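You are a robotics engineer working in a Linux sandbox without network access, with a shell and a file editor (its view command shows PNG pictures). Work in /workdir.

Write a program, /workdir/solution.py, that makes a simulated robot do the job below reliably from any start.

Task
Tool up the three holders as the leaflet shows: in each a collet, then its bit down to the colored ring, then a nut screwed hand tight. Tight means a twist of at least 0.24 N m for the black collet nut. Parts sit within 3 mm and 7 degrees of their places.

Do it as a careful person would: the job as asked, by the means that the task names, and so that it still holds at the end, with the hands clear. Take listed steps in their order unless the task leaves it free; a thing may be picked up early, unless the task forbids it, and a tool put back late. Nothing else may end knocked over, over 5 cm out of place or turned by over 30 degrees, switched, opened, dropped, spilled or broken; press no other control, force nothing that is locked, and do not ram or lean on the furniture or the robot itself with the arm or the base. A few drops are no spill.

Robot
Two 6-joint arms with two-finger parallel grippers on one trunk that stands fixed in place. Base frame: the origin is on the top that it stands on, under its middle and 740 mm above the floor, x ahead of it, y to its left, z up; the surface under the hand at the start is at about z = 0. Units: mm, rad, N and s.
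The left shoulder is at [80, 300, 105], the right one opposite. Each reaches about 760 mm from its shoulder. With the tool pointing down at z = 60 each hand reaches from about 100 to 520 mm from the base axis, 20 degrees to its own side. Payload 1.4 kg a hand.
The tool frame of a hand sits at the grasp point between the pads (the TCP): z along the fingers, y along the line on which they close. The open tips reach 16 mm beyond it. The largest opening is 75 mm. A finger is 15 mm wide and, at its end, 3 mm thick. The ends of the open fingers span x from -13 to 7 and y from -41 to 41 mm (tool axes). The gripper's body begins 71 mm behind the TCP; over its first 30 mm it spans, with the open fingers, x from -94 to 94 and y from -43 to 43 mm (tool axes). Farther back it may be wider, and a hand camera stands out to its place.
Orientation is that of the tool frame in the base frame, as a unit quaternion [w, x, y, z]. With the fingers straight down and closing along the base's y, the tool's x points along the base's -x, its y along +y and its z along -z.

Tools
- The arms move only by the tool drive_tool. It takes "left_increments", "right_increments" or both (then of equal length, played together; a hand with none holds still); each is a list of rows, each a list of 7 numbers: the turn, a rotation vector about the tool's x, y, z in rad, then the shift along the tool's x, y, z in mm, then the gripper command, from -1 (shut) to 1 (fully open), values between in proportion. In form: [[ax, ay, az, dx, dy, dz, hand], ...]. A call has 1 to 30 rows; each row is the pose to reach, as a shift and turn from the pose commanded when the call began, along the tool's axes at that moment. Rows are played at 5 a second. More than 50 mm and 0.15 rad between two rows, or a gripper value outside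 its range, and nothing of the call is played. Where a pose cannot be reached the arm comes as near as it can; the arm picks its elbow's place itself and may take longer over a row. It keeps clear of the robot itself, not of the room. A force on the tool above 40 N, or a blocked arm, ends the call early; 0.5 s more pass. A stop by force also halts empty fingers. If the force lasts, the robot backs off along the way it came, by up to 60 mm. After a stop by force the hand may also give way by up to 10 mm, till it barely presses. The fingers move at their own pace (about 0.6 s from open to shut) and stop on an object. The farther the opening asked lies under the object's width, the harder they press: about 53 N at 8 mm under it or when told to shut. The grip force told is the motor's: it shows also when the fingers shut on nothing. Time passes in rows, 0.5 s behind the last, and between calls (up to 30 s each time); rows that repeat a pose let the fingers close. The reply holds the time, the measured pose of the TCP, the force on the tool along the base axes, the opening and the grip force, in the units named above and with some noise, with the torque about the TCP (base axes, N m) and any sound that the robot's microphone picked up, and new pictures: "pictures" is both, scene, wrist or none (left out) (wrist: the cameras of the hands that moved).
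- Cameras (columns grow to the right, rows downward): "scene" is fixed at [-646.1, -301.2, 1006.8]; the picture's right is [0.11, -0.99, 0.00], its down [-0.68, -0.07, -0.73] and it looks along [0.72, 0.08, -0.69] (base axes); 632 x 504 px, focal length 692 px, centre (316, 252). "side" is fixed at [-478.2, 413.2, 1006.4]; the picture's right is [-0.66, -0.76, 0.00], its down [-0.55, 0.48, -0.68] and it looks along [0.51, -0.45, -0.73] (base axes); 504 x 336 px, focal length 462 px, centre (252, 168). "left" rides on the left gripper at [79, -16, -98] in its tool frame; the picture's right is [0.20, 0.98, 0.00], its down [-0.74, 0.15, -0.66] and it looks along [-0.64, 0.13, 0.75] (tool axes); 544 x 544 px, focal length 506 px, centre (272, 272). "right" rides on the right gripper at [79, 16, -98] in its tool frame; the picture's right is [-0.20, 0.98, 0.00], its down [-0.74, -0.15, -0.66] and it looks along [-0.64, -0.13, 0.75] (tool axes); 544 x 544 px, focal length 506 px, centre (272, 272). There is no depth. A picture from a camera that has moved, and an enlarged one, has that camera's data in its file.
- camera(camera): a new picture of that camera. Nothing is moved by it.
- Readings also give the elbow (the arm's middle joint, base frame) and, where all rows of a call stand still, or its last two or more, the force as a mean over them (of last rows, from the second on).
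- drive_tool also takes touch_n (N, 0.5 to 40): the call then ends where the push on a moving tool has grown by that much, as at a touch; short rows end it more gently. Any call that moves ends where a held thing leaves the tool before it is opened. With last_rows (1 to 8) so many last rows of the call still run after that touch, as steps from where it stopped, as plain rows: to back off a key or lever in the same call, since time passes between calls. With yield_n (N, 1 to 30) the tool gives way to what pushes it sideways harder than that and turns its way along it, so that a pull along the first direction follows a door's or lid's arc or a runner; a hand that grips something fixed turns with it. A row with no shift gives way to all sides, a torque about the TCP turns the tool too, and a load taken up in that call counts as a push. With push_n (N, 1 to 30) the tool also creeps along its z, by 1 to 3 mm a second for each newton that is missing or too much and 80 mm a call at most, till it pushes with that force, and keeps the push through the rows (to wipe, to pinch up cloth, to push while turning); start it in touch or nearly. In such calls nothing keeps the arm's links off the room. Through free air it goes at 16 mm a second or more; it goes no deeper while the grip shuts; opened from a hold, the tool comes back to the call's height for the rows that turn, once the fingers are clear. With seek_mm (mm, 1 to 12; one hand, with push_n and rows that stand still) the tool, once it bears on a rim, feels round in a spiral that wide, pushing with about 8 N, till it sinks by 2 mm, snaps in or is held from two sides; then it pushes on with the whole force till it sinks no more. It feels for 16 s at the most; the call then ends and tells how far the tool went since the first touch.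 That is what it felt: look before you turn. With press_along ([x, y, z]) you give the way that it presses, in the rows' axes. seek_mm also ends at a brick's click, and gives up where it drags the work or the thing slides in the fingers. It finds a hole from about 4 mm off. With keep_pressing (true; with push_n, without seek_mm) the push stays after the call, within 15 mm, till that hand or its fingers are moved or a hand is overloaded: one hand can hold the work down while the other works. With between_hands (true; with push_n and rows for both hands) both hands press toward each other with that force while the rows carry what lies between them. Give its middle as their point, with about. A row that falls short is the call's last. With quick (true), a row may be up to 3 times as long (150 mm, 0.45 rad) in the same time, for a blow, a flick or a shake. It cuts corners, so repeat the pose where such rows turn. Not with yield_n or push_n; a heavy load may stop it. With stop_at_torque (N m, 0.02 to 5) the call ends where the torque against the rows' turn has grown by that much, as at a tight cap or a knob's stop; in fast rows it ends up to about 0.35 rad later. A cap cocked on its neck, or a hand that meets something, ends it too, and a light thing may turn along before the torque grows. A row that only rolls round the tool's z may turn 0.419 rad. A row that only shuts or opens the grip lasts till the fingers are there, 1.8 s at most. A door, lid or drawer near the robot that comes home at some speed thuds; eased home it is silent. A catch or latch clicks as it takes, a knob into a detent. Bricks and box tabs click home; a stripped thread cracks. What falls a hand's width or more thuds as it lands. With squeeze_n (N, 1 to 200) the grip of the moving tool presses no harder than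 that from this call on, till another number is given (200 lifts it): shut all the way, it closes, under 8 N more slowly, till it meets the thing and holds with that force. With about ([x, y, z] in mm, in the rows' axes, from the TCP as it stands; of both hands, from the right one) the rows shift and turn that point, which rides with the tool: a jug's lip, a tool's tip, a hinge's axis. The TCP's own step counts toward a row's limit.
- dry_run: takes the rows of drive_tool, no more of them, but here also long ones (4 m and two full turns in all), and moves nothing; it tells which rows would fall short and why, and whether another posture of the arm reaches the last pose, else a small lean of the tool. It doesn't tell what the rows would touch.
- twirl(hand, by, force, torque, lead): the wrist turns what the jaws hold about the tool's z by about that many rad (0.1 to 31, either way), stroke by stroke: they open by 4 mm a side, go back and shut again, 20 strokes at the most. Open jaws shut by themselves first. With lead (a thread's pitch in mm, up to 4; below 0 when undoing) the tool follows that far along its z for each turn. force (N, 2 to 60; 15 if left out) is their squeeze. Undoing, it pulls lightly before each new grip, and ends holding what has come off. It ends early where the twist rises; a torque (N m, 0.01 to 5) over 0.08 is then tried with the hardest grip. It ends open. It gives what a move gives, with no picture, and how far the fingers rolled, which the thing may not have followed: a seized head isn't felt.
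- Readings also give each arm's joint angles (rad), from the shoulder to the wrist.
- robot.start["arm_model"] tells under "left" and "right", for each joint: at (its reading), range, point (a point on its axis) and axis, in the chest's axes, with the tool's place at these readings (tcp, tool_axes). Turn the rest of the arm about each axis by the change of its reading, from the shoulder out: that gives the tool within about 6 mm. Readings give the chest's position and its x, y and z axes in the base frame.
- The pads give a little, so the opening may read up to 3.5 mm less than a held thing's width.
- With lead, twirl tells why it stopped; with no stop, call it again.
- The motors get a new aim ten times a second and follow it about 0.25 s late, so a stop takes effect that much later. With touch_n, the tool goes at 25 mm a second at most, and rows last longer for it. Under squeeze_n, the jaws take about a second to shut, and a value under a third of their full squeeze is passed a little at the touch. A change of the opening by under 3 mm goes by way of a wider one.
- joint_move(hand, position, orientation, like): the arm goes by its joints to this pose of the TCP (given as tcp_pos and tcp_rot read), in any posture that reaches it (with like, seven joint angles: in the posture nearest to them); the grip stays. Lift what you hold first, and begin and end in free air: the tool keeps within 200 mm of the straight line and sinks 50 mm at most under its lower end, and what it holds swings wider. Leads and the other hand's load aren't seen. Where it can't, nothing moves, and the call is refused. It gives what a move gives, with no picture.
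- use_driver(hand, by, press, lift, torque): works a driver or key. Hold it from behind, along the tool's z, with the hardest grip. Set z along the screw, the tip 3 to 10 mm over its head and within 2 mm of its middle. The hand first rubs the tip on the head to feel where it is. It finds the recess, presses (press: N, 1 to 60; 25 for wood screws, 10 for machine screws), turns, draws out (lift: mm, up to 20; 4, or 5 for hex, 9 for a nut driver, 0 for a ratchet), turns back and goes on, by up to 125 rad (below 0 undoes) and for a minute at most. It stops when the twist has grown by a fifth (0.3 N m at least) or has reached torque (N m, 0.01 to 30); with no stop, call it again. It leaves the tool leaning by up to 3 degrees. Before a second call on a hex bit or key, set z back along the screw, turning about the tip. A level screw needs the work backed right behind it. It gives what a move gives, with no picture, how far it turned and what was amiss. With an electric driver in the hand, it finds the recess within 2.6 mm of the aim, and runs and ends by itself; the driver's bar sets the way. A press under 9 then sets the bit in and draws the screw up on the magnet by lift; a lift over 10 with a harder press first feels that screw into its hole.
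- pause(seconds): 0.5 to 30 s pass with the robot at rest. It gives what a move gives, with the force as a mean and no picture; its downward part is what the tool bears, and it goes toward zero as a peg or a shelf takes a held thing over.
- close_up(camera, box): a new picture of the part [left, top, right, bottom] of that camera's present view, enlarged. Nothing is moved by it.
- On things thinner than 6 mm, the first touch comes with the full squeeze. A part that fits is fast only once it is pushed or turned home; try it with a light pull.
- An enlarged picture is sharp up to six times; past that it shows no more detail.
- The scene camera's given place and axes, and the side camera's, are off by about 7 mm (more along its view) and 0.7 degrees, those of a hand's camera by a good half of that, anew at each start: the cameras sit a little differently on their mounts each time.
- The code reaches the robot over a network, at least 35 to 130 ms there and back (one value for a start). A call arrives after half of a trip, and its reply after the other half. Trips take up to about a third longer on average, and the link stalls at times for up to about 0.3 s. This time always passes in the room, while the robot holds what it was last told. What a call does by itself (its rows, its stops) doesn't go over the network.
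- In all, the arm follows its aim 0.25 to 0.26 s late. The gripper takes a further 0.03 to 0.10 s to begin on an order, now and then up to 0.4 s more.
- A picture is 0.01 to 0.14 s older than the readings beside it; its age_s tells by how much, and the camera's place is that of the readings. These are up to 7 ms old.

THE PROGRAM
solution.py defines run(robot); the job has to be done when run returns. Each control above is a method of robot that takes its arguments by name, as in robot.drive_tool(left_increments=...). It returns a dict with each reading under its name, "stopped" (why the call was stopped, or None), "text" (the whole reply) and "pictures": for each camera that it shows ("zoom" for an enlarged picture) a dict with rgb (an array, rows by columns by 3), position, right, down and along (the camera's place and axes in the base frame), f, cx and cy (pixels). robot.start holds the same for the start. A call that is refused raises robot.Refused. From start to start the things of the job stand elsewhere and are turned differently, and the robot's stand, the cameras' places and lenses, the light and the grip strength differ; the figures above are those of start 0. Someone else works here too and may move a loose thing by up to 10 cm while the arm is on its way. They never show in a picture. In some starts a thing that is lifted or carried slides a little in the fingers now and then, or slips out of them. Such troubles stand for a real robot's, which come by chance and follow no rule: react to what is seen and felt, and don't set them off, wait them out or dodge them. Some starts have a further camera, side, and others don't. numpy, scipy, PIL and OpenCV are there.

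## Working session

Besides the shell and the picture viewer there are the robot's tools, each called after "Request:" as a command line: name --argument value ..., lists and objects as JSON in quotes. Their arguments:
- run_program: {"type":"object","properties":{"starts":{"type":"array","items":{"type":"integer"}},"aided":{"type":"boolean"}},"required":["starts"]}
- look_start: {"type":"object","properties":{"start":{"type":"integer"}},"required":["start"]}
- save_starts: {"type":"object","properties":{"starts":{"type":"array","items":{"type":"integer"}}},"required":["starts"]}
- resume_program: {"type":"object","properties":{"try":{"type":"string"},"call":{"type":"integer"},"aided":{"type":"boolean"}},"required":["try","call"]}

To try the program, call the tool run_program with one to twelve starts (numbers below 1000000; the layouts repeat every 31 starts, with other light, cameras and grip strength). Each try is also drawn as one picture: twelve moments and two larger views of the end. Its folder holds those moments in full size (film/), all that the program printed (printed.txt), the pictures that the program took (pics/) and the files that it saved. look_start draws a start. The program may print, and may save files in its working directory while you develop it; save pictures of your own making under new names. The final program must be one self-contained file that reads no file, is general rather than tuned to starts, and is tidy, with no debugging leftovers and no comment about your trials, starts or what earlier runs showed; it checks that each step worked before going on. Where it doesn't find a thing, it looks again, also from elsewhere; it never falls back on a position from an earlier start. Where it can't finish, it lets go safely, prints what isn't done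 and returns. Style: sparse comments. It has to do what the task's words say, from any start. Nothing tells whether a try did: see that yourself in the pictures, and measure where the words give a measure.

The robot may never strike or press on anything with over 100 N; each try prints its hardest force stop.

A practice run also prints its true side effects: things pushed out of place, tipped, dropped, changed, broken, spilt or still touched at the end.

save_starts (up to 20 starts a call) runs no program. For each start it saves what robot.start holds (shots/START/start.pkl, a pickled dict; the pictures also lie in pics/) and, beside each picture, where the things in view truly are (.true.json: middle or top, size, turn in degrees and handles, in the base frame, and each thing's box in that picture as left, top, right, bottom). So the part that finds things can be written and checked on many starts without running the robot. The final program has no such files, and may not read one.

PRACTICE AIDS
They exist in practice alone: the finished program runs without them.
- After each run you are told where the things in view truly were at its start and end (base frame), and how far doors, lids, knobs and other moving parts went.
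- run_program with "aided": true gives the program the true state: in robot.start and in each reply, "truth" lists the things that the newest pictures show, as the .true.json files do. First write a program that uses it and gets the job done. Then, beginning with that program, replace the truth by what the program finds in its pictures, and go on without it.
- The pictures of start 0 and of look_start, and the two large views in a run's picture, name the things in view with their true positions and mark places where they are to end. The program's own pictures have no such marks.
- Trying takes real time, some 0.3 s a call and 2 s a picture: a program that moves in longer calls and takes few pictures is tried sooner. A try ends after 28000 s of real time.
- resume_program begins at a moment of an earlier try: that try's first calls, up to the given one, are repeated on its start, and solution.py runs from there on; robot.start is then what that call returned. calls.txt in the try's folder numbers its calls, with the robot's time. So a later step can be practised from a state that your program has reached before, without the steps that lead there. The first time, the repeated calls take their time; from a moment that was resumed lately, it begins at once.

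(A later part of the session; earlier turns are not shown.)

View /workdir/v/a.png

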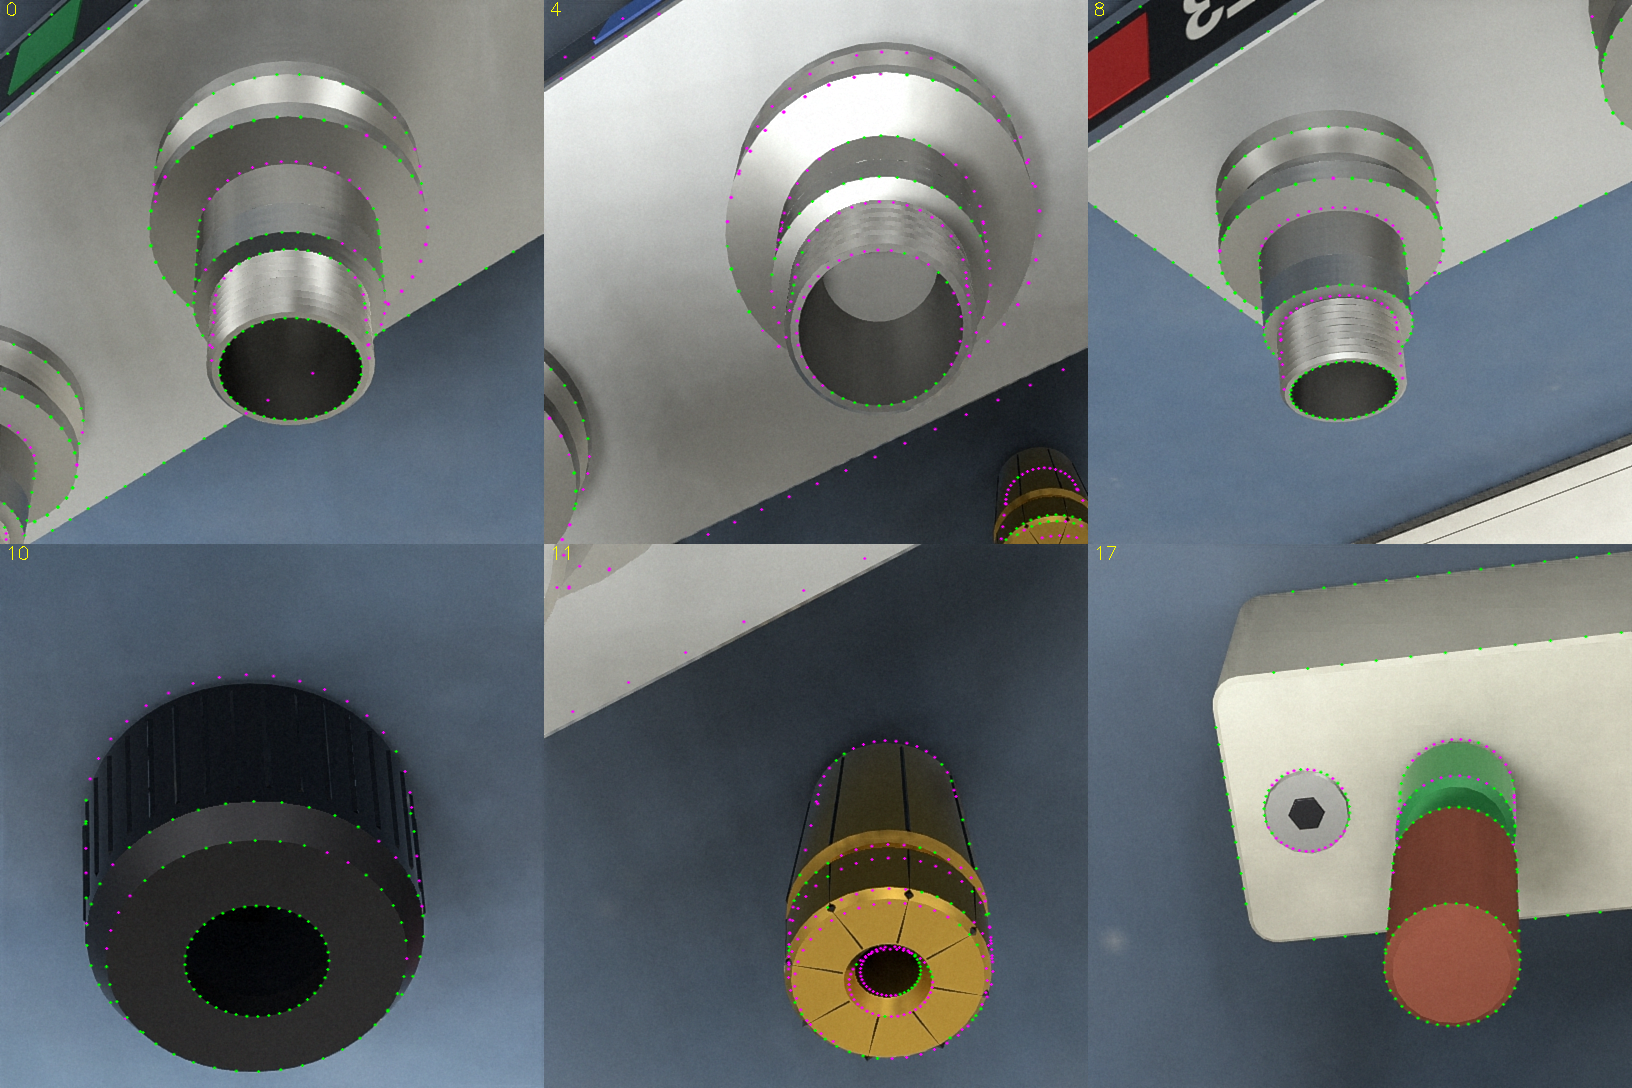

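```bash
cd /workdir; ls; ls runs dev; cat dev/k.py; cat dev/e0.py
```

```text
dev
pics
runs
shots
solution.py
start0
v
dev:
ba.py
ba2.py
e0.py
eng.py
k.py
kin0.py
plot.py
tile.py
x1.py
x2.py
x3.py
x4.py

runs:
003_start1
005_start1
006_start1
006_start8
007_start1
007_start8
008_start1
008_start8
009_start1
import math
import pickle
import time
import numpy as np
import cv2
from scipy.spatial.transform import Rotation as Rot
np.set_printoptions(precision=3,suppress=True,linewidth=170)
LO=np.array([-2.583,-1.536,0.035,-1.536,0.035,-2.059]);HI=np.array([3.019,2.059,3.054,1.536,3.107,2.059])
def rx(a):
    c,s=math.cos(a),math.sin(a);return np.array([[1,0,0],[0,c,-s],[0,s,c]])
def ry(a):
    c,s=math.cos(a),math.sin(a);return np.array([[c,0,s],[0,1,0],[-s,0,c]])
def rz(a):
    c,s=math.cos(a),math.sin(a);return np.array([[c,-s,0],[s,c,0],[0,0,1]])
SG={'right':1,'left':-1}
def fk(h,q,frames=False):
    s=SG[h]
    R=rz(s*q[0]);p=np.array([60,-300.*s,105]);F=[(p,R)]
    p=p+R@[20,0,0];R=R@ry(q[1]);F.append((p,R))
    p=p+R@[0,0,264];R=R@ry(q[2]-math.pi/2);F.append((p,R))
    p=p+R@[245,0,60];R=R@ry(q[3]);F.append((p,R))
    p=p+R@[73.95,0,0];R=R@rz(-s*(q[4]-math.pi/2));F.append((p,R))
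    R=R@rx(s*q[5]);F.append((p,R))
    p=p+R@[166.33,0,-44];R=R@ry(math.pi/2)
    return (p,R,F) if frames else (p,R)
def ik(h,p,R):
    s=SG[h]
    w=p-44*R[:,0]-166.33*R[:,2]-[60,-300.*s,105]
    a=math.atan2(w[1],w[0]);r=math.hypot(w[0],w[1])
    B=rz(-a)@R;z=B[:,2]
    th=math.atan2(-z[2],z[0]);b=math.asin(max(-1,min(1,z[1])))
    u=r-73.95*math.cos(th)-20;v=w[2]+73.95*math.sin(th)
    L2=math.hypot(245,60);d=math.hypot(u,v)
    c=(d*d-264**2-L2**2)/(2*264*L2)
    if abs(c)>1: return None
    e=math.acos(c)
    q2=math.atan2(u,v)-math.atan2(L2*math.sin(e),264+L2*math.cos(e))
    q3=e+math.atan2(60,245)
    q4=th-(q2+q3-math.pi/2)
    C=(ry(th)@rz(b)).T@B@ry(-math.pi/2)
    return np.array([s*a,q2,q3,q4,math.pi/2-s*b,s*math.atan2(C[2,1],C[1,1])])
def ok(q,m=0.03): return q is not None and np.all(q>LO+m) and np.all(q<HI-m)
def ori(yaw,tilt=0.): return rz(yaw)@ry(math.pi-tilt)
def q2R(q): return Rot.from_quat([q[1],q[2],q[3],q[0]]).as_matrix()
def R2q(R):
    x,y,z,w=Rot.from_matrix(R).as_quat();return [float(w),float(x),float(y),float(z)]
def rv(R): return Rot.from_matrix(R).as_rotvec()
def ev(v): return Rot.from_rotvec(v).as_matrix()
def joints(r,h): return np.array(r[h+'_joint angles'])[[0,1,3,4,5,6]]
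def jac(h,q):
    p,R,F=fk(h,q,True);s=SG[h]
    ax=[s*F[0][1][:,2],F[1][1][:,1],F[2][1][:,1],F[3][1][:,1],-s*F[4][1][:,2],s*F[5][1][:,0]]
    return np.array([np.r_[np.cross(a,p-f[0]),a] for a,f in zip(ax,F)]).T
def qfine(r,h):
    q=joints(r,h);p,R=fk(h,q);J=jac(h,q)
    A=np.vstack([np.eye(6)/4e-4,J[:3]/0.07,J[3:]/8e-4])
    b=np.r_[np.zeros(6),(np.array(r[h+'_tcp_pos'])-p)/0.07,rv(q2R(r[h+'_tcp_rot'])@R.T)/8e-4]
    return q+np.linalg.lstsq(A,b,rcond=None)[0]
def ray(P,u,v):
    d=np.array(P['along'])+np.array(P['right'])*(u-P['cx'])/P['f']+np.array(P['down'])*(v-P['cy'])/P['f'];return d/np.linalg.norm(d)
def tri(obs):
    A=np.zeros((3,3));b=np.zeros(3)
    for P,u,v in obs:
        d=ray(P,u,v);M=np.eye(3)-np.outer(d,d);A+=M;b+=M@np.array(P['position'])
    return np.linalg.solve(A,b)
def onz(P,u,v,z):
    d=ray(P,u,v);return np.array(P['position'])+d*(z-P['position'][2])/d[2]

LOG=[]
class Arm:
    def __init__(s,robot,h):
        s.r=robot;s.h=h;s.last=robot.start;s.g=1.
        s.p=np.array(s.last[h+'_tcp_pos'],float);s.R=q2R(s.last[h+'_tcp_rot'])
    def rec(s,r,tag=''):
        if s.h+'_tcp_pos' in r: s.last=r
        LOG.append(dict(tag=tag,cp=s.p.copy(),cR=s.R.copy(),r=r));return r
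    def meas(s): return np.array(s.last[s.h+'_tcp_pos']),q2R(s.last[s.h+'_tcp_rot'])
    def show(s,tag):
        p,R=s.meas();h=s.h
        print(tag,'t',s.last['time'],'err',p-s.p,np.degrees(rv(R@s.R.T)),'dq',(joints(s.last,h)-ik(h,s.p,s.R)) if ik(h,s.p,s.R) is not None else None,'F',s.last[h+'_force'],s.last[h+'_moment'],'gap',s.last[h+'_finger_gap'],s.last[h+'_finger_force'],s.last['stopped'])
    def jm(s,p,R):
        r=s.r.joint_move(hand=s.h,position=[float(x) for x in p],orientation=R2q(R));s.p=np.array(p,float);s.R=R
        s.rec(r);s.show('jm');return r
    def play(s,poses,tag='',**kw):
        rows=[[*map(float,rv(s.R.T@R)),*map(float,s.R.T@(p-s.p)),float(g)] for p,R,g in poses]
        r=s.r.drive_tool(**{s.h+'_increments':rows},**kw);s.p,s.R,s.g=np.array(poses[-1][0],float),poses[-1][1],poses[-1][2]
        s.rec(r,tag);s.show(tag);return r
    def go(s,p,R,g=None,step=30,hold=2,tag='go',**kw):
        g=s.g if g is None else g;p=np.array(p,float)
        w=rv(s.R.T@R);n=max(1,math.ceil(max(np.linalg.norm(p-s.p)/step,np.linalg.norm(w)/0.12)))
        P=[(s.p+(p-s.p)*i/n,s.R@ev(w*i/n),g) for i in range(1,n+1)]+[(p,R,g)]*hold
        while len(P)>30:
            s.play(P[:28]);P=P[28:]
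        return s.play(P,tag,**kw)
    def zoom(s,box,cam=None,tag='zoom'):
        return s.rec(s.r.close_up(camera=cam or s.h,box=[int(b) for b in box]),tag)
    def pic(s,cam=None,tag='pic'):
        return s.rec(s.r.camera(camera=cam or s.h),tag)
def proj(P,X):
    d=np.array(X,float)-P['position'];z=d@P['along']
    return np.array([P['cx']+P['f']*(d@P['right'])/z,P['cy']+P['f']*(d@P['down'])/z])
def polar(a,r,z): return np.array([60+r*math.cos(a),-300+r*math.sin(a),z])
def save(): pickle.dump(LOG,open('log.pkl','wb'))
def run(robot):
    try: main(robot)
    finally: save()
CP=np.array([79,16,-98.]);CR=np.array([[-0.2,0.98,0],[-0.74,-0.15,-0.66],[-0.64,-0.13,0.75]]).T
def lookpose(X,yaw,tilt,dist,uv=(272,200)):
    R=ori(yaw,tilt);d=CR@np.array([(uv[0]-272)/506,(uv[1]-272)/506,1]);d/=np.linalg.norm(d)
    return np.array(X,float)-R@(CP+d*dist),R
def box(P,X,half):
    u,v=np.clip(proj(P,X),half,[P['rgb'].shape[1]-half,P['rgb'].shape[0]-half]);return [u-half,v-half,u+half,v+half]
```

```bash
cd /workdir; cat dev/eng.py; cat dev/ba.py; cat dev/ba2.py; cat dev/x4.py; cat dev/tile.py dev/plot.py /tmp/truth.py
```

```text
import sys; sys.path[:0]=['/workdir/dev']
from k import *
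from scipy.optimize import least_squares
from scipy.sparse import lil_matrix
class Cam:
    def __init__(s,P):
        s.rgb=P['rgb'];s.f,s.c=P['f'],np.array([P['cx'],P['cy']]);s.p=np.array(P['position'],float)
        U,_,V=np.linalg.svd(np.array([P['right'],P['down'],P['along']],float).T);s.R=U@V
        s.img=cv2.GaussianBlur(np.sqrt(s.rgb.astype(np.float32)+8),(0,0),0.9)
    def px(s,X,p=None,R=None):
        Y=(X-(s.p if p is None else p))@(s.R if R is None else R);return s.c+s.f*Y[...,:2]/np.maximum(Y[...,2:],1)
def sample(img,uv):
    return cv2.remap(img,(uv[...,0]-0.5).astype(np.float32),(uv[...,1]-0.5).astype(np.float32),cv2.INTER_LINEAR,borderMode=cv2.BORDER_REPLICATE)
def search(img,uv,n,rng):
    t=np.arange(-rng-1,rng+1.01,0.5);tg=n[:,::-1]*[1,-1]
    pr=sum(sample(img,uv[:,None]+t[None,:,None]*n[:,None]+k*tg[:,None]) for k in(-1.5,0,1.5))/3
    g=np.linalg.norm(pr[:,2:]-pr[:,:-2],axis=2);t=t[1:-1]
    pk=(g[:,1:-1]>=g[:,:-2])&(g[:,1:-1]>g[:,2:])
    sc=np.where(pk,np.minimum(g[:,1:-1],1.5+0.1*g[:,1:-1])*np.exp(-0.5*(t[1:-1]/(0.7*rng))**2),0)
    i=sc.argmax(1)+1;k=np.arange(len(uv));a,b,c=g[k,i-1],g[k,i],g[k,i+1]
    return t[i]+0.25*(a-c)/np.minimum(a-2*b+c,-1e-6),np.where(sc.max(1)>0,b,0)
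def inside_lathe(prof,c,X,eps=0.15):
    r=np.hypot(X[...,0]-c[0],X[...,1]-c[1]);z=X[...,2]-c[2]
    m=np.zeros((1500,300),np.uint8);P=np.array(prof,float);P[P[:,0]==0,0]=-1
    cv2.fillPoly(m,[np.round((P+[0,5])*10*16).astype(np.int32)],1,shift=4);m=cv2.erode(m,np.ones((5,5),np.uint8))
    return m[np.clip(((z+5)*10+.5).astype(int),0,1499),np.clip((r*10+.5).astype(int),0,299)]>0
def circle(c,r,z,n=48):
    a=np.arange(n)*2*np.pi/n;return np.c_[c[0]+r*np.cos(a),c[1]+r*np.sin(a),np.full(n,c[2]+z)],np.c_[-np.sin(a),np.cos(a),0*a]
def line(a,b,n):
    a,b=np.array(a,float),np.array(b,float);t=(np.arange(n)+.5)/n;return a+t[:,None]*(b-a),np.tile((b-a)/np.linalg.norm(b-a),(n,1))
def sides(c,p0,p1,eye,n=8):
    e=eye-c;k=(p1[0]-p0[0])/(p1[1]-p0[1]);d=math.hypot(e[0],e[1]);b=math.acos(np.clip((p0[0]+k*(e[2]-p0[1]))/d,-1,1));out=[]
    for s in(-1,1):
        a=math.atan2(e[1],e[0])+s*b;u=np.array([math.cos(a),math.sin(a),0])
        out.append(line(c+u*p0[0]+[0,0,p0[1]],c+u*p1[0]+[0,0,p1[1]],n))
    return out
def marches(X,eye):
    d=eye-X;d/=np.linalg.norm(d,axis=1)[:,None];return X[:,None]+d[:,None]*np.geomspace(.35,110,46)[None,:,None]
def draw(cam,uv,good=None,scale=1):
    im=cv2.resize(cam.rgb,None,fx=scale,fy=scale,interpolation=cv2.INTER_CUBIC)
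    for i,p in enumerate(uv): cv2.circle(im,tuple(np.round((p*scale-.5)*16).astype(int)),14,(0,255,0) if good is None or good[i] else (255,0,255),-1,cv2.LINE_AA,4)
    return im
from eng import *
import json
G=dict(sp=83.,hz=79.,rm=10.3,rt=12.3,zb=65.,rb=15.,zf=45.,rf=23.,zg1=42.,zg0=33.,H=30.,L=123.,Wa=38.,Wb=38.,
  sL=75.,sW=13.,sH=24.,rr=6.,zr=33.,sx=63.5,rs=4.5,
  dz=64.,dz0=40.,dr=6.,bz=62.,br=4.,
  c0=7.5,c1=10.2,cz1=22.,cg=8.5,cz2=25.,ct=10.,cz3=30.,cH=31.,cr=9.2,ck=4.2,cb=3.2,czb=30.,
  nR=17.,nz=18.,nr=15.,nH=21.,nh=7.,
  rx=412.,ry=-222.,ra=-45.,sx0=261.6,sy0=7.1,sa=-45.,c1x=414.,c1y=-106.,c2x=380.,c2y=10.,n1x=422.,n1y=-361.)
def holder(g):
    return [(0,g['H']),(g['rf'],g['H']),(g['rf'],g['zg0']),(g['rf']-3,(g['zg0']+g['zg1'])/2),(g['rf'],g['zg1']),(g['rf'],g['zf']),(g['rb'],g['zf']),(g['rb'],g['zb']),(g['rt'],g['zb']),(g['rt'],g['hz']),(g['rm'],g['hz']),(7,g['hz']-22),(0,g['hz']-22)]
def bodies(g):
    B=[]
    def lathe(c,prof,circ,sid): return dict(c=np.array(c,float),prof=prof,circ=circ,sid=sid)
    Rr=rz(math.radians(g['ra']));o=np.array([g['rx'],g['ry'],0])
    for k in(-1,0,1): B.append(lathe(o+Rr@[k*g['sp'],0,0],holder(g),[2,4,5,6,7,8,10],[6,8]))
    B.append(dict(o=o,R=Rr,lo=np.array([-g['L'],-g['Wa'],0]),hi=np.array([g['L'],g['Wb'],g['H']])))
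    Rs=rz(math.radians(g['sa']));o=np.array([g['sx0'],g['sy0'],0])
    B.append(dict(o=o,R=Rs,lo=np.array([-g['sL'],-g['sW'],0]),hi=np.array([g['sL'],g['sW'],g['sH']])))
    ring=[(0,g['sH']),(g['rr'],g['sH']),(g['rr'],g['zr'])]
    B.append(lathe(o,ring+[(3,g['zr']),(3,68),(0,70)],[1,2],[1,3]))
    B.append(lathe(o+Rs@[50,0,0],ring+[(3,g['zr']),(3,g['dz0']),(g['dr'],g['dz0']),(g['dr'],g['dz']),(0,g['dz'])],[1,2,5,6],[1,5]))
    B.append(lathe(o+Rs@[-50,0,0],ring+[(1.8,g['zr']),(1.8,58),(4,61),(4,63),(0,66)],[1,2],[1]))
    for s in(-1,1): B.append(lathe(o+Rs@[s*g['sx'],0,0],[(0,20),(g['rs'],20),(g['rs'],g['sH']+.1),(0,g['sH']+.1)],[2],[]))
    col=[(0,0),(g['c0'],0),(g['c1'],g['cz1']),(g['cg'],g['cz1']+.01),(g['cg'],g['cz2']),(g['ct'],g['cz2']),(g['ct'],g['cz3']),(g['cr'],g['cH']),(g['ck'],g['cH']),(g['cb'],g['czb']),(g['cb'],1),(0,1)]
    for k in'12': B.append(lathe([g[f'c{k}x'],g[f'c{k}y'],0],col,[1,2,5,6,7,8,9],[1,5]))
    B.append(lathe([g['n1x'],g['n1y'],0],[(0,0),(g['nR'],0),(g['nR'],g['nz']),(g['nr'],g['nH']),(g['nh'],g['nH']),(g['nh'],1),(0,1)],[1,2,3,4],[1]))
    return B
def edges(B,eye):
    E=[]
    for b in B:
        if 'prof' in b:
            for i in b['circ']: E.append(circle(b['c'],*b['prof'][i],n=40))
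            for i in b['sid']: E+=sides(b['c'],b['prof'][i],b['prof'][i+1],eye,5)
        else:
            (x0,y0,z0),(x1,y1,z1)=b['lo'],b['hi'];f=lambda *p:b['o']+b['R']@np.array(p)
            for z in(z0,z1):
                for y in(y0,y1): E.append(line(f(x0+5,y,z),f(x1-5,y,z),40))
                for x in(x0,x1): E.append(line(f(x,y0+4,z),f(x,y1-4,z),12))
    return np.vstack([e[0] for e in E]),np.vstack([e[1] for e in E])
def visible(B,X,eye):
    M=marches(X,eye);hid=np.zeros(len(X),bool)
    for b in B:
        if 'prof' in b: hid|=inside_lathe(b['prof'],b['c'],M).any(1)
        else:
            Y=(M-b['o'])@b['R'];hid|=((Y>b['lo']+.15)&(Y<b['hi']-.15)).all(2).any(1)
    return ~hid
FM=np.zeros((544,544),np.uint8)
cv2.fillPoly(FM,[np.array([(110,227),(137,258),(158,544),(0,544),(0,360),(55,303)]),np.array([(410,173),(400,210),(415,305),(472,530),(544,544),(544,290),(475,237)]),np.array([(0,525),(544,525),(544,544),(0,544)])],1)
def free(C,uv):
    h,w=C.rgb.shape[:2];u=np.clip(((uv-C.c)*505.9/C.f+272).astype(int),0,543)
    return (uv>4).all(1)&(uv<[w-4,h-4]).all(1)&(FM[u[:,1],u[:,0]]==0)
def pose(C,x): return C.p+x[:3],ev(x[3:]/200)@C.R
def match(C,x,B,rng):
    p,R=pose(C,x);X,T=edges(B,p);uv=C.px(X,p,R);i=np.where(free(C,uv)&((X-p)@R[:,2]>40))[0];i=i[visible(B,X[i],p)]
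    t=C.px(X[i]+.05*T[i],p,R)-uv[i];n=t[:,::-1]*[1,-1];n/=np.linalg.norm(n,axis=1)[:,None]
    d,s=search(C.img,uv[i],n,rng);return i,uv[i],n,d,s
def coarse(C,B):
    gx,gy=cv2.Sobel(C.img,-1,1,0)/8,cv2.Sobel(C.img,-1,0,1)/8
    ori_=[cv2.GaussianBlur(np.minimum(np.linalg.norm(gx*math.cos(a)+gy*math.sin(a),axis=2),1.),(0,0),2)-0.6*cv2.GaussianBlur(np.minimum(np.linalg.norm(gy*math.cos(a)-gx*math.sin(a),axis=2),1.),(0,0),2) for a in np.arange(8)*np.pi/8]
    O=np.pad(np.array(ori_),((0,0),(70,70),(70,70)));i,uv,n,_,_=match(C,np.zeros(6),B,2);k=np.round(np.arctan2(n[:,1],n[:,0])/np.pi*8).astype(int)%8
    best=(-1e9,)
    for ro,sc in [(a,b) for a in np.radians([0,1,2,3,4,5]) for b in (.97,1,1.02,1.04,1.06,1.08,1.11)]:
        u=((uv-272)*sc@rz(ro)[:2,:2].T+272).astype(int)
        S=sum(O[a,max(v,0)+20:max(v,0)+121,max(w,0)+20:max(w,0)+121] for a,(w,v) in zip(k,np.clip(u,0,543)))
        j=np.unravel_index(S.argmax(),S.shape);best=max(best,(S.max(),ro,j[1]-50,j[0]-50,sc))
    _,ro,du,dv,sc=best;return np.r_[C.R[:,2]*220*(1-1/sc),200*C.R@np.array([dv/C.f,-du/C.f,-ro])]
def views(run):
    V=[]
    for l in pickle.load(open(f'/workdir/runs/{run}/log.pkl','rb')):
        P=l['r'].get('pictures',{})
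        if l['tag']=='look': V.append(dict(C=[Cam(P['right'])],r=l['r'],l=l))
        elif l['tag']=='finger': break
        elif 'zoom' in P: V[-1]['C'].append(Cam(P['zoom']))
    return V
def adjust(V,g,names,rngs,prior=None):
    for rng in rngs:
        B=bodies(g);M=[[match(C,v['x'],B,rng*(1 if j==0 else 1.5)) for j,C in enumerate(v['C'])] for v in V]
        def res(g,k,x):
            B=bodies(g) if isinstance(g,dict) else g;out=[]
            for C,(i,uv,n,d,s) in zip(V[k]['C'],M[k]):
                p,R=pose(C,x);X,_=edges(B,p);out.append((((C.px(X[i],p,R)-uv)*n).sum(1)-d)*np.clip(s/1.0,0,1))
            return np.concatenate(out)
        n=len(names);N=n+6*len(V);H=np.zeros((N,N));b=np.zeros(N);Bs=[bodies({**g,a:g[a]+.01}) for a in names];tot=[]
        for k,v in enumerate(V):
            r=res(B,k,v['x']);J=np.array([res(Bi,k,v['x'])-r for Bi in Bs]+[res(B,k,v['x']+.01*e)-r for e in np.eye(6)]).T/.01
            w=1/(1+(r/max(.5,rng/5))**2)**2;ix=np.r_[0:n,n+6*k:n+6*k+6];H[np.ix_(ix,ix)]+=J.T@(J*w[:,None]);b[ix]-=J.T@(w*r);tot.append(np.median(abs(r)))
            H[ix[n:],ix[n:]]+=0.01
        H[range(n),range(n)]+=.3
        dx=np.linalg.solve(H,b)
        for a,d in zip(names,dx): g[a]+=d
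        for k,v in enumerate(V): v['x']=v['x']+dx[n+6*k:n+6*k+6]
        print(rng,np.array(tot).round(2))
def show(V,g,ks,out,j=0,n=4):
    import plot;ims=[]
    for k in ks:
        C=V[k]['C'][min(j,len(V[k]['C'])-1)];i,uv,nn,d,s=match(C,V[k]['x'],bodies(g),3);im=draw(C,uv,(abs(d)<1)&(s>.4));cv2.putText(im,str(k),(5,15),0,.6,(255,255,0));ims.append(im)
    plot.grid(ims,n,out)
if __name__=='__main__':
    V=views('009_start1');g=dict(G)
    for v in V: v['x']=coarse(v['C'][0],bodies(g))
    Z=[v['C'] for v in V]
    for v in V: v['C']=v['C'][:1]
    adjust(V,g,[],[10,10,8,8,8])
    adjust(V,g,['sp','hz','L','Wa','Wb','rx','ry','ra','sL','sW','zf','zb','sx','H','sH','rm','rf','rb','rt','zr','dz','dr'],[8,8,8,8,8,6,6,6,6,4,4,4])
    print({k:round(float(v),2) for k,v in g.items() if v!=G[k]})
    pickle.dump((g,[v['x'] for v in V]),open('/tmp/ba.pkl','wb'))
    show(V,g,[0,1,3,4,5,6,8,10,12,13,15,17],'/workdir/v/a.png')
from ba import *
import ba
V=views('009_start1');g=dict(G);g.update(sp=85,L=125,Wa=40,Wb=40,H=27,hz=77,rt=12,zb=63,zf=45.5,zg1=42.5,zg0=33,sL=75,sW=15,sH=26,zr=35,sx=66,rx=414,ry=-220.5)
for v in V: v['x']=coarse(v['C'][0],bodies(g))
Z=[v['C'] for v in V]
for v in V: v['C']=v['C'][:1]
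adjust(V,g,[],[14,14,12,12,10,10,8,8])
N=['sp','hz','L','Wa','Wb','rx','ry','sL','sW','zf','zb','sx','H','sH','rm','rf','rb','rt','zr','dz','dr','zg0']
adjust(V,g,N,[8,8,8,8,8,6,6,6,6,4,4,4])
for v,z in zip(V,Z): v['C']=z
N=[k for k in G if k not in('bz','br','sx0','sy0','sa','zg1','cg','cH','nH')]
adjust(V,g,N,[6,6,5,5,4,4,4,3,3,3])
print({k:round(float(v),2) for k,v in g.items()})
pickle.dump((g,[v['x'] for v in V]),open('/tmp/ba.pkl','wb'))
show(V,g,[0,4,8,10,11,17],'/workdir/v/a.png',1,3)

def main(robot):
    A=Arm(robot,'right');A.rec(robot.start,'start');d=math.radians
    A.show=lambda tag:None
    A.jm(polar(d(0),330,160),ori(0,d(10)))
    def look(X,yaw,tilt,dist,uv=(272,200),zoom=0,tag='look'):
        p,R=lookpose(X,d(yaw),d(tilt),dist,uv)
        if not ok(ik('right',p,R)) or p[2]<115: print('skip',X,yaw,tilt,dist,p,ik('right',p,R));return
        r=A.go(p,R,tag=tag,pictures='wrist',step=40)
        if zoom: A.zoom(box(r['pictures']['right'],X,zoom))
    T=[np.array([354,-163,70]),np.array([412,-222,70]),np.array([472,-280,70])]
    look(T[1],20,10,330,(272,150));look(T[1],45,15,300,(272,150));look(T[1],-20,10,330,(272,150))
    look(T[1],15,10,200,zoom=110);look(T[1],15,25,200,zoom=110);look(T[1],60,10,200,zoom=110);look(T[1],-40,5,200,zoom=110)
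    look(T[0],25,0,180,(272,120),zoom=110);look(T[0],100,0,190,(272,120),zoom=110);look(T[2],5,10,190,zoom=110);look(T[2],-50,10,220,zoom=110)
    look(T[2],20,35,260,(272,100),zoom=110)
    look([422,-361,15],-10,5,230,(272,130),zoom=70);look([422,-361,15],-10,25,260,(272,60),zoom=60)
    look([414,-106,15],25,10,250,(272,130),zoom=60);look([414,-106,15],25,25,270,(272,60),zoom=60)
    B=np.array([262,7,35])
    look(B,55,0,220,(272,150),zoom=70);look(B,55,20,260,(272,100),zoom=70);look(B,20,0,220,(272,150),zoom=70);look(B,90,0,220,(272,150),zoom=70)
    look([297,-28,40],45,0,200,(272,130),zoom=70);look([226,42,40],60,0,200,(272,130),zoom=70)
    look([250,-60,20],55,0,300,(272,150))
    A.go(polar(d(20),300,160),ori(d(20),d(10)))
    A.go(polar(d(-35),400,150),ori(d(-35),d(15)),pictures='wrist',tag='finger')
    for g in [0.6,0.2,-0.2,-0.6,-1]:
        A.go(A.p,A.R,g,hold=4,pictures='wrist',tag='finger');print(A.last['right_finger_gap'])
    A.zoom([180,140,360,320])
    A.go(A.p,A.R,0.3,hold=4)
    S=robot.start['pictures']['scene']
    for p,R in [(polar(d(55),230,170),ori(d(55),d(10))),(polar(d(55),230,170),ori(d(110),0)),(polar(d(55),260,170),ori(d(0),0)),(polar(d(55),300,130),ori(d(80),d(40))),(polar(d(55),260,170),ori(d(-20),0))]:
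        A.go(p,R,tag='show',pictures='scene')
        A.zoom(box(S,p-R[:,2]*70,110),'scene');A.zoom(box(S,p-R[:,2]*15,45),'scene')
import sys,glob
from PIL import Image,ImageDraw
def tile(fs,out,n=3,size=None):
    ims=[Image.open(f).convert('RGB') for f in fs]
    if size: ims=[im.resize((int(im.width*size/max(im.size)),int(im.height*size/max(im.size))),Image.LANCZOS) for im in ims]
    w=max(i.width for i in ims);h=max(i.height for i in ims)
    W=Image.new('RGB',(w*min(n,len(ims)),h*((len(ims)+n-1)//n)))
    for i,(im,f) in enumerate(zip(ims,fs)):
        ImageDraw.Draw(im).text((4,4),f.split('/')[-1][:-4],fill=(255,255,0));W.paste(im,(w*(i%n),h*(i//n)))
    W.save(out)
if __name__=='__main__':
    a=sys.argv;tile(a[4:],a[1],int(a[2]),int(a[3]) or None)
import numpy as np,cv2
COL=[(200,0,0),(0,130,0),(0,0,220),(180,120,0),(150,0,150),(0,140,140),(0,0,0)]
def plot(series,w=620,h=330,title='',dots=True,line=True,ylim=None):
    im=np.full((h,w,3),255,np.uint8)
    X=np.concatenate([np.asarray(s[0],float) for s in series]);Y=np.concatenate([np.asarray(s[1],float) for s in series])
    x0,x1,y0,y1=X.min(),X.max()+1e-9,Y.min(),Y.max()+1e-9
    if ylim: y0,y1=ylim
    f=lambda x,y:(int(55+(x-x0)/(x1-x0)*(w-65)),int(h-22-(y-y0)/(y1-y0)*(h-42)))
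    for t in np.linspace(0,1,7):
        y=y0+t*(y1-y0);cv2.line(im,f(x0,y),f(x1,y),(225,225,225));cv2.putText(im,f'{y:.3g}',(2,f(x0,y)[1]+4),0,0.38,(0,0,0))
        x=x0+t*(x1-x0);cv2.line(im,f(x,y0),f(x,y1),(225,225,225));cv2.putText(im,f'{x:.3g}',(f(x,y0)[0]-15,h-6),0,0.38,(0,0,0))
    for k,s in enumerate(series):
        P=[f(x,y) for x,y in zip(s[0],s[1])]
        if line: cv2.polylines(im,[np.array(P)],False,COL[k%7],1,cv2.LINE_AA)
        if dots:
            for p in P: cv2.circle(im,p,2,COL[k%7],-1)
    cv2.putText(im,title,(60,14),0,0.45,(0,0,0));return im
def grid(ims,n,out):
    h=max(i.shape[0] for i in ims);w=max(i.shape[1] for i in ims)
    W=np.zeros((h*((len(ims)+n-1)//n),w*min(n,len(ims)),3),np.uint8)
    for i,im in enumerate(ims): W[h*(i//n):h*(i//n)+im.shape[0],w*(i%n):w*(i%n)+im.shape[1]]=im
    cv2.imwrite(out,W[...,::-1])
import pickle,glob,os,json,numpy as np
def truth(s):
    T={}
    for f in glob.glob(f'/workdir/shots/{s}/pics/*.true.json'):
        for t in json.load(open(f))['things']:
            T[(t['name'],tuple(t['centre']))]=t
    return list(T.values())
SS=sorted(int(os.path.basename(p)) for p in glob.glob('/workdir/shots/*'))
if __name__=='__main__':
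  for s in SS:
    T=truth(s)
    out=f'{s:2d} '
    for n in ['spring collet','black collet nut','blue drill bit','green sanding drum','red ball probe','tooling leaflet']:
        out+=n.split()[0][:3]+':'+' '.join(f"({t['centre'][0]:.0f},{t['centre'][1]:.0f})"+(f"y{t['yaw']:.0f}" if n in('blue drill bit','tooling leaflet') else '') for t in T if t['name']==n)+' '
    print(out)
    for t in T:
        if t['tilt']!=0 or t['name'] not in ['spring collet','black collet nut','blue drill bit','green sanding drum','red ball probe','tooling leaflet']: print('   ',t)
```

View /workdir/start0/pics/000_scene.png

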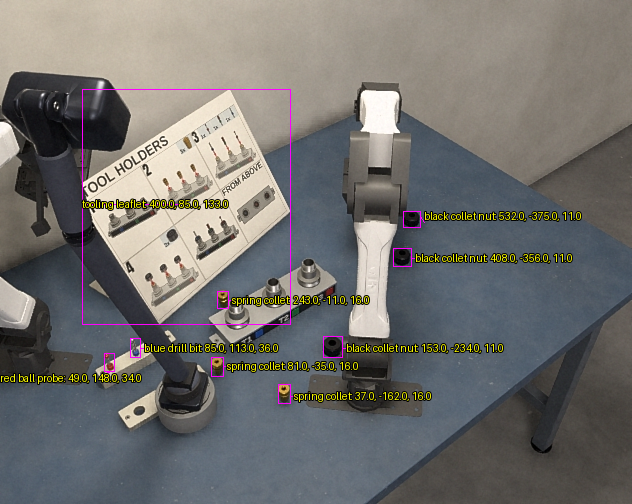

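```bash
cd /workdir; python3 /tmp/truth.py; ls runs/009_start1 runs/009_start1/pics | head -120; ls v; cat runs/009_start1/printed.txt | tail -30
```

```text
 0 spr:(81,-35) (37,-162) (243,-11) bla:(532,-375) (408,-356) (153,-234) blu:(85,113)y-45 gre:(120,78) red:(49,148) too:(400,85)y-29 
 1 spr:(130,-86) (414,-106) (380,10) bla:(622,-486) (422,-361) (482,-562) blu:(262,7)y-45 gre:(297,-28) red:(226,42) too:(629,-22)y-42 
 3 spr:(198,-218) (395,-46) (339,61) bla:(274,-210) (512,-142) (607,-213) blu:(226,42)y-45 gre:(262,7) red:(191,78) too:(650,-29)y-51 
 5 spr:(91,-141) (178,-256) bla:(455,-316) (607,-252) (575,-512) blu: gre: red:(120,78) too:(270,-11)y-141 
    {'name': 'tooling leaflet', 'centre': [270.0, -11.0, 180.0], 'size': [420.0, 193.0, 265.0], 'yaw': -141.0, 'tilt': 18, 'foot_top_z': [0.0, 359.0], 'box': [0, 0, 278, 289]}
 6 spr:(71,36) (300,-124) (370,-31) bla:(538,-288) (293,-233) (543,-479) blu:(226,113)y-45 gre:(262,78) red:(191,148) too:(480,169)y-59 
    {'name': 'spring collet', 'centre': [370.0, -31.0, 16.0], 'size': [21.0, 20.0, 31.0], 'yaw': 28.0, 'tilt': 1, 'foot_top_z': [0.0, 32.0]}
 7 spr:(113,-1) (591,-173) (410,30) bla:(375,-240) (622,-409) (465,-379) blu:(297,42)y-45 gre:(332,7) red:(262,78) too:(586,93)y-48 
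 8 spr:(325,123) (563,-103) (269,215) bla:(324,-221) (762,-541) (634,-260) blu:(297,42)y-45 gre:(332,7) red:(262,78) too:(626,52)y-51 
 9 spr:(130,139) (310,-163) (226,-180) bla:(280,-257) (624,-270) (594,-180) blu:(262,78)y-45 gre:(297,42) red:(226,113) too:(544,124)y-39 
10 spr:(55,72) (251,-170) (303,66) bla:(522,-236) (373,-380) (439,-325) blu:(191,78)y-45 gre:(226,42) red:(156,113) too:(612,-20)y-37 
11 spr:(179,134) (229,-92) (298,39) bla:(337,-339) (624,-365) (567,-225) blu:(226,42)y-45 gre:(262,7) red:(191,78) too:(634,-44)y-37 
12 spr:(64,69) (283,260) (252,141) bla:(398,-80) (557,-75) (758,-110) blu:(230,90)y0 gre:(280,90) red:(180,90) too:(554,256)y18 
13 spr:(349,44) (262,-202) (228,-227) bla:(422,-14) (387,-395) (553,-491) blu:(191,78)y-45 gre:(226,42) red:(156,113) too:(525,94)y-43 
14 spr:(164,-58) (267,-234) (355,65) bla:(384,-338) (634,-284) (647,-194) blu:(226,113)y-45 gre:(262,78) red:(191,148) too:(526,138)y-56 
15 spr:(166,97) (399,75) (414,-29) bla:(405,-241) (375,-324) (487,-479) blu:(297,42)y-45 gre:(332,7) red:(262,78) too:(685,-79)y-37 
16 spr:(224,-81) (373,145) (255,171) bla:(507,119) (505,-68) (679,-13) blu:(230,90)y0 gre:(280,90) red:(180,90) too:(528,348)y0 
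17 spr:(308,79) (199,165) (428,-151) bla:(374,-122) (381,-357) (505,-411) blu:(156,42)y-45 gre:(191,7) red:(120,78) too:(566,-51)y-38 
18 spr:(414,21) (278,-211) (452,-25) bla:(723,-485) (327,-185) (490,-371) blu:(262,78)y-45 gre:(297,42) red:(226,113) too:(587,95)y-51 
19 spr:(19,124) (261,81) (430,-119) bla:(653,-495) (551,-186) (502,-358) blu:(191,78)y-45 gre:(226,42) red:(156,113) too:(613,-19)y-38 
20 spr:(311,-144) (240,-218) (-1,118) bla:(564,-255) (461,8) (371,-250) blu:(226,113)y-45 gre:(262,78) red:(191,148) too:(562,136)y-48 
21 spr:(192,-86) (166,-40) (259,233) bla:(439,-453) (540,-145) (599,-202) blu:(226,113)y-45 gre:(262,78) red:(191,148) too:(632,37)y-41 
22 spr:(284,-36) (290,61) (82,124) bla:(373,-112) (442,-441) (559,-450) blu:(191,7)y-45 gre:(226,-28) red:(156,42) too:(569,-57)y-38 
23 spr:(273,206) (164,-100) (201,-70) bla:(417,-419) (559,-93) (256,-224) blu:(226,113)y-45 gre:(262,78) red:(191,148) too:(571,100)y-44 
24 spr:(312,-214) (243,-123) (335,-58) bla:(598,-322) (505,-75) (526,-535) blu:(297,42)y-45 gre:(332,7) red:(262,78) too:(642,35)y-44 
25 spr:(300,0) (231,-169) (62,168) bla:(542,-448) (422,-341) (668,-329) blu:(191,78)y-45 gre:(226,42) red:(156,113) too:(571,52)y-39 
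26 spr:(296,-29) (406,-90) (318,-75) bla:(510,-305) (601,-400) (512,-482) blu:(191,7)y-45 gre:(226,-28) red:(156,42) too:(559,-32)y-40 
27 spr:(256,212) (179,52) (336,-293) bla:(652,-407) (774,-319) (414,-408) blu:(297,42)y-45 gre:(332,7) red:(262,78) too:(665,-12)y-32 
28 spr:(248,-309) (115,75) (273,183) bla:(490,-341) (600,-521) (650,-388) blu:(226,42)y-45 gre:(262,7) red:(191,78) too:(556,-77)y-55 
29 spr:(278,-25) (152,-191) (204,-148) bla:(676,-486) (317,-480) (486,-342) blu:(156,42)y-45 gre:(191,7) red:(120,78) too:(566,-83)y-53 
    {'name': 'spring collet', 'centre': [204.0, -148.0, 16.0], 'size': [21.0, 20.0, 31.0], 'yaw': 69.0, 'tilt': 1, 'foot_top_z': [0.0, 31.0]}
30 spr:(181,-36) (154,-222) (263,-44) bla:(241,-245) (454,-315) (502,-389) blu:(156,42)y-45 gre:(191,7) red:(120,78) too:(495,7)y-34 
31 spr:(81,-35) (37,-162) (243,-11) bla:(532,-375) (408,-356) (153,-234) blu:(85,113)y-45 gre:(120,78) red:(49,148) too:(400,85)y-29 
32 spr:(130,-86) (414,-106) (380,10) bla:(622,-486) (422,-361) (482,-562) blu:(262,7)y-45 gre:(297,-28) red:(226,42) too:(629,-22)y-42 
33 spr:(494,-66) (456,24) (306,-197) bla:(299,-260) (553,-151) (550,-392) blu:(262,78)y-45 gre:(297,42) red:(226,113) too:(653,36)y-49 
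35 spr:(114,125) (242,-94) (132,-126) bla:(423,-287) (555,-216) (433,-443) blu:(226,113)y-45 gre:(262,78) red:(191,148) too:(546,67)y-38 
36 spr:(91,-141) (178,-256) bla:(455,-316) (607,-252) (575,-512) blu: gre:(190,8) red:(120,78) too:(270,-11)y-141 
    {'name': 'green sanding drum', 'centre': [190.0, 8.0, 33.0], 'size': [12.0, 12.0, 62.0], 'yaw': -38.0, 'tilt': 1, 'foot_top_z': [2.0, 64.0]}
    {'name': 'tooling leaflet', 'centre': [270.0, -11.0, 180.0], 'size': [420.0, 193.0, 265.0], 'yaw': -141.0, 'tilt': 18, 'foot_top_z': [0.0, 359.0], 'box': [0, 0, 252, 266]}
64 spr:(494,-66) (456,24) (306,-197) bla:(299,-260) (553,-151) (550,-392) blu:(262,78)y-45 gre:(297,42) red:(226,113) too:(650,39)y-49 
66 spr:(114,125) (242,-94) (132,-126) bla:(423,-287) (555,-216) (433,-443) blu:(226,113)y-45 gre:(262,78) red: too:(546,67)y-38 
67 spr:(91,-141) (178,-256) (268,38) bla:(455,-316) (607,-252) (575,-512) blu:(155,42)y-43 gre:(190,8) red:(120,78) too:(270,-11)y-141 
    {'name': 'green sanding drum', 'centre': [190.0, 8.0, 33.0], 'size': [12.0, 12.0, 62.0], 'yaw': -38.0, 'tilt': 1, 'foot_top_z': [2.0, 64.0]}
    {'name': 'tooling leaflet', 'centre': [270.0, -11.0, 180.0], 'size': [420.0, 193.0, 265.0], 'yaw': -141.0, 'tilt': 18, 'foot_top_z': [0.0, 359.0], 'box': [0, 0, 275, 293]}
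runs/009_start1:
calls.txt
film
film.png
log.pkl
pics
printed.txt
solution.py

runs/009_start1/pics:
000_left.json
000_left.png
000_right.json
000_right.png
000_scene.json
000_scene.png
000_side.json
000_side.png
002_right.json
002_right.png
003_zoom.json
003_zoom.png
004_right.json
004_right.png
005_zoom.json
005_zoom.png
006_right.json
006_right.png
008_zoom.json
008_zoom.png
009_right.json
009_right.png
010_zoom.json
010_zoom.png
011_right.json
011_right.png
013_zoom.json
013_zoom.png
014_right.json
014_right.png
015_zoom.json
015_zoom.png
016_right.json
016_right.png
018_zoom.json
018_zoom.png
019_right.json
019_right.png
020_zoom.json
020_zoom.png
021_right.json
021_right.png
023_zoom.json
023_zoom.png
024_right.json
024_right.png
025_zoom.json
025_zoom.png
026_right.json
026_right.png
027_zoom.json
027_zoom.png
028_right.json
028_right.png
030_zoom.json
030_zoom.png
031_right.json
031_right.png
032_zoom.json
032_zoom.png
033_right.json
033_right.png
034_zoom.json
034_zoom.png
035_right.json
035_right.png
037_zoom.json
037_zoom.png
038_right.json
038_right.png
039_zoom.json
039_zoom.png
040_right.json
040_right.png
042_zoom.json
042_zoom.png
043_right.json
043_right.png
044_zoom.json
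044_zoom.png
045_right.json
045_right.png
046_zoom.json
046_zoom.png
049_right.json
049_right.png
050_right.json
050_right.png
052_right.json
052_right.png
053_right.json
053_right.png
054_right.json
054_right.png
056_right.json
056_right.png
057_zoom.json
057_zoom.png
059_scene.json
059_scene.png
060_zoom.json
060_zoom.png
061_zoom.json
061_zoom.png
062_scene.json
062_scene.png
063_zoom.json
063_zoom.png
064_zoom.json
064_zoom.png
a.png
b.png
sheet0.png
sheet1.png
sheet2.png
sheet3.png
sheet4.png
sheet5.png
side0.png
side1.png
skip [ 412 -222   70] 20 10 330 [ 310.746 -243.697  249.932] [ 0.228  0.076  1.212  1.68   1.55  -0.12 ]
skip [ 412 -222   70] 45 15 300 [ 334.645 -283.101  218.078] [ 0.06   0.023  1.408  1.513  1.398 -0.708]
skip [ 412 -222   70] -20 10 330 [ 320.488 -173.536  249.932] [0.417 0.211 1.051 1.753 1.692 0.759]
skip [250, -60, 20] 55 0 300 [208.327 -99.478 188.372] [ 0.938  0.109  1.457  1.576  1.571 -0.022]
60.1
45.0
29.9
15.1
0.0
```

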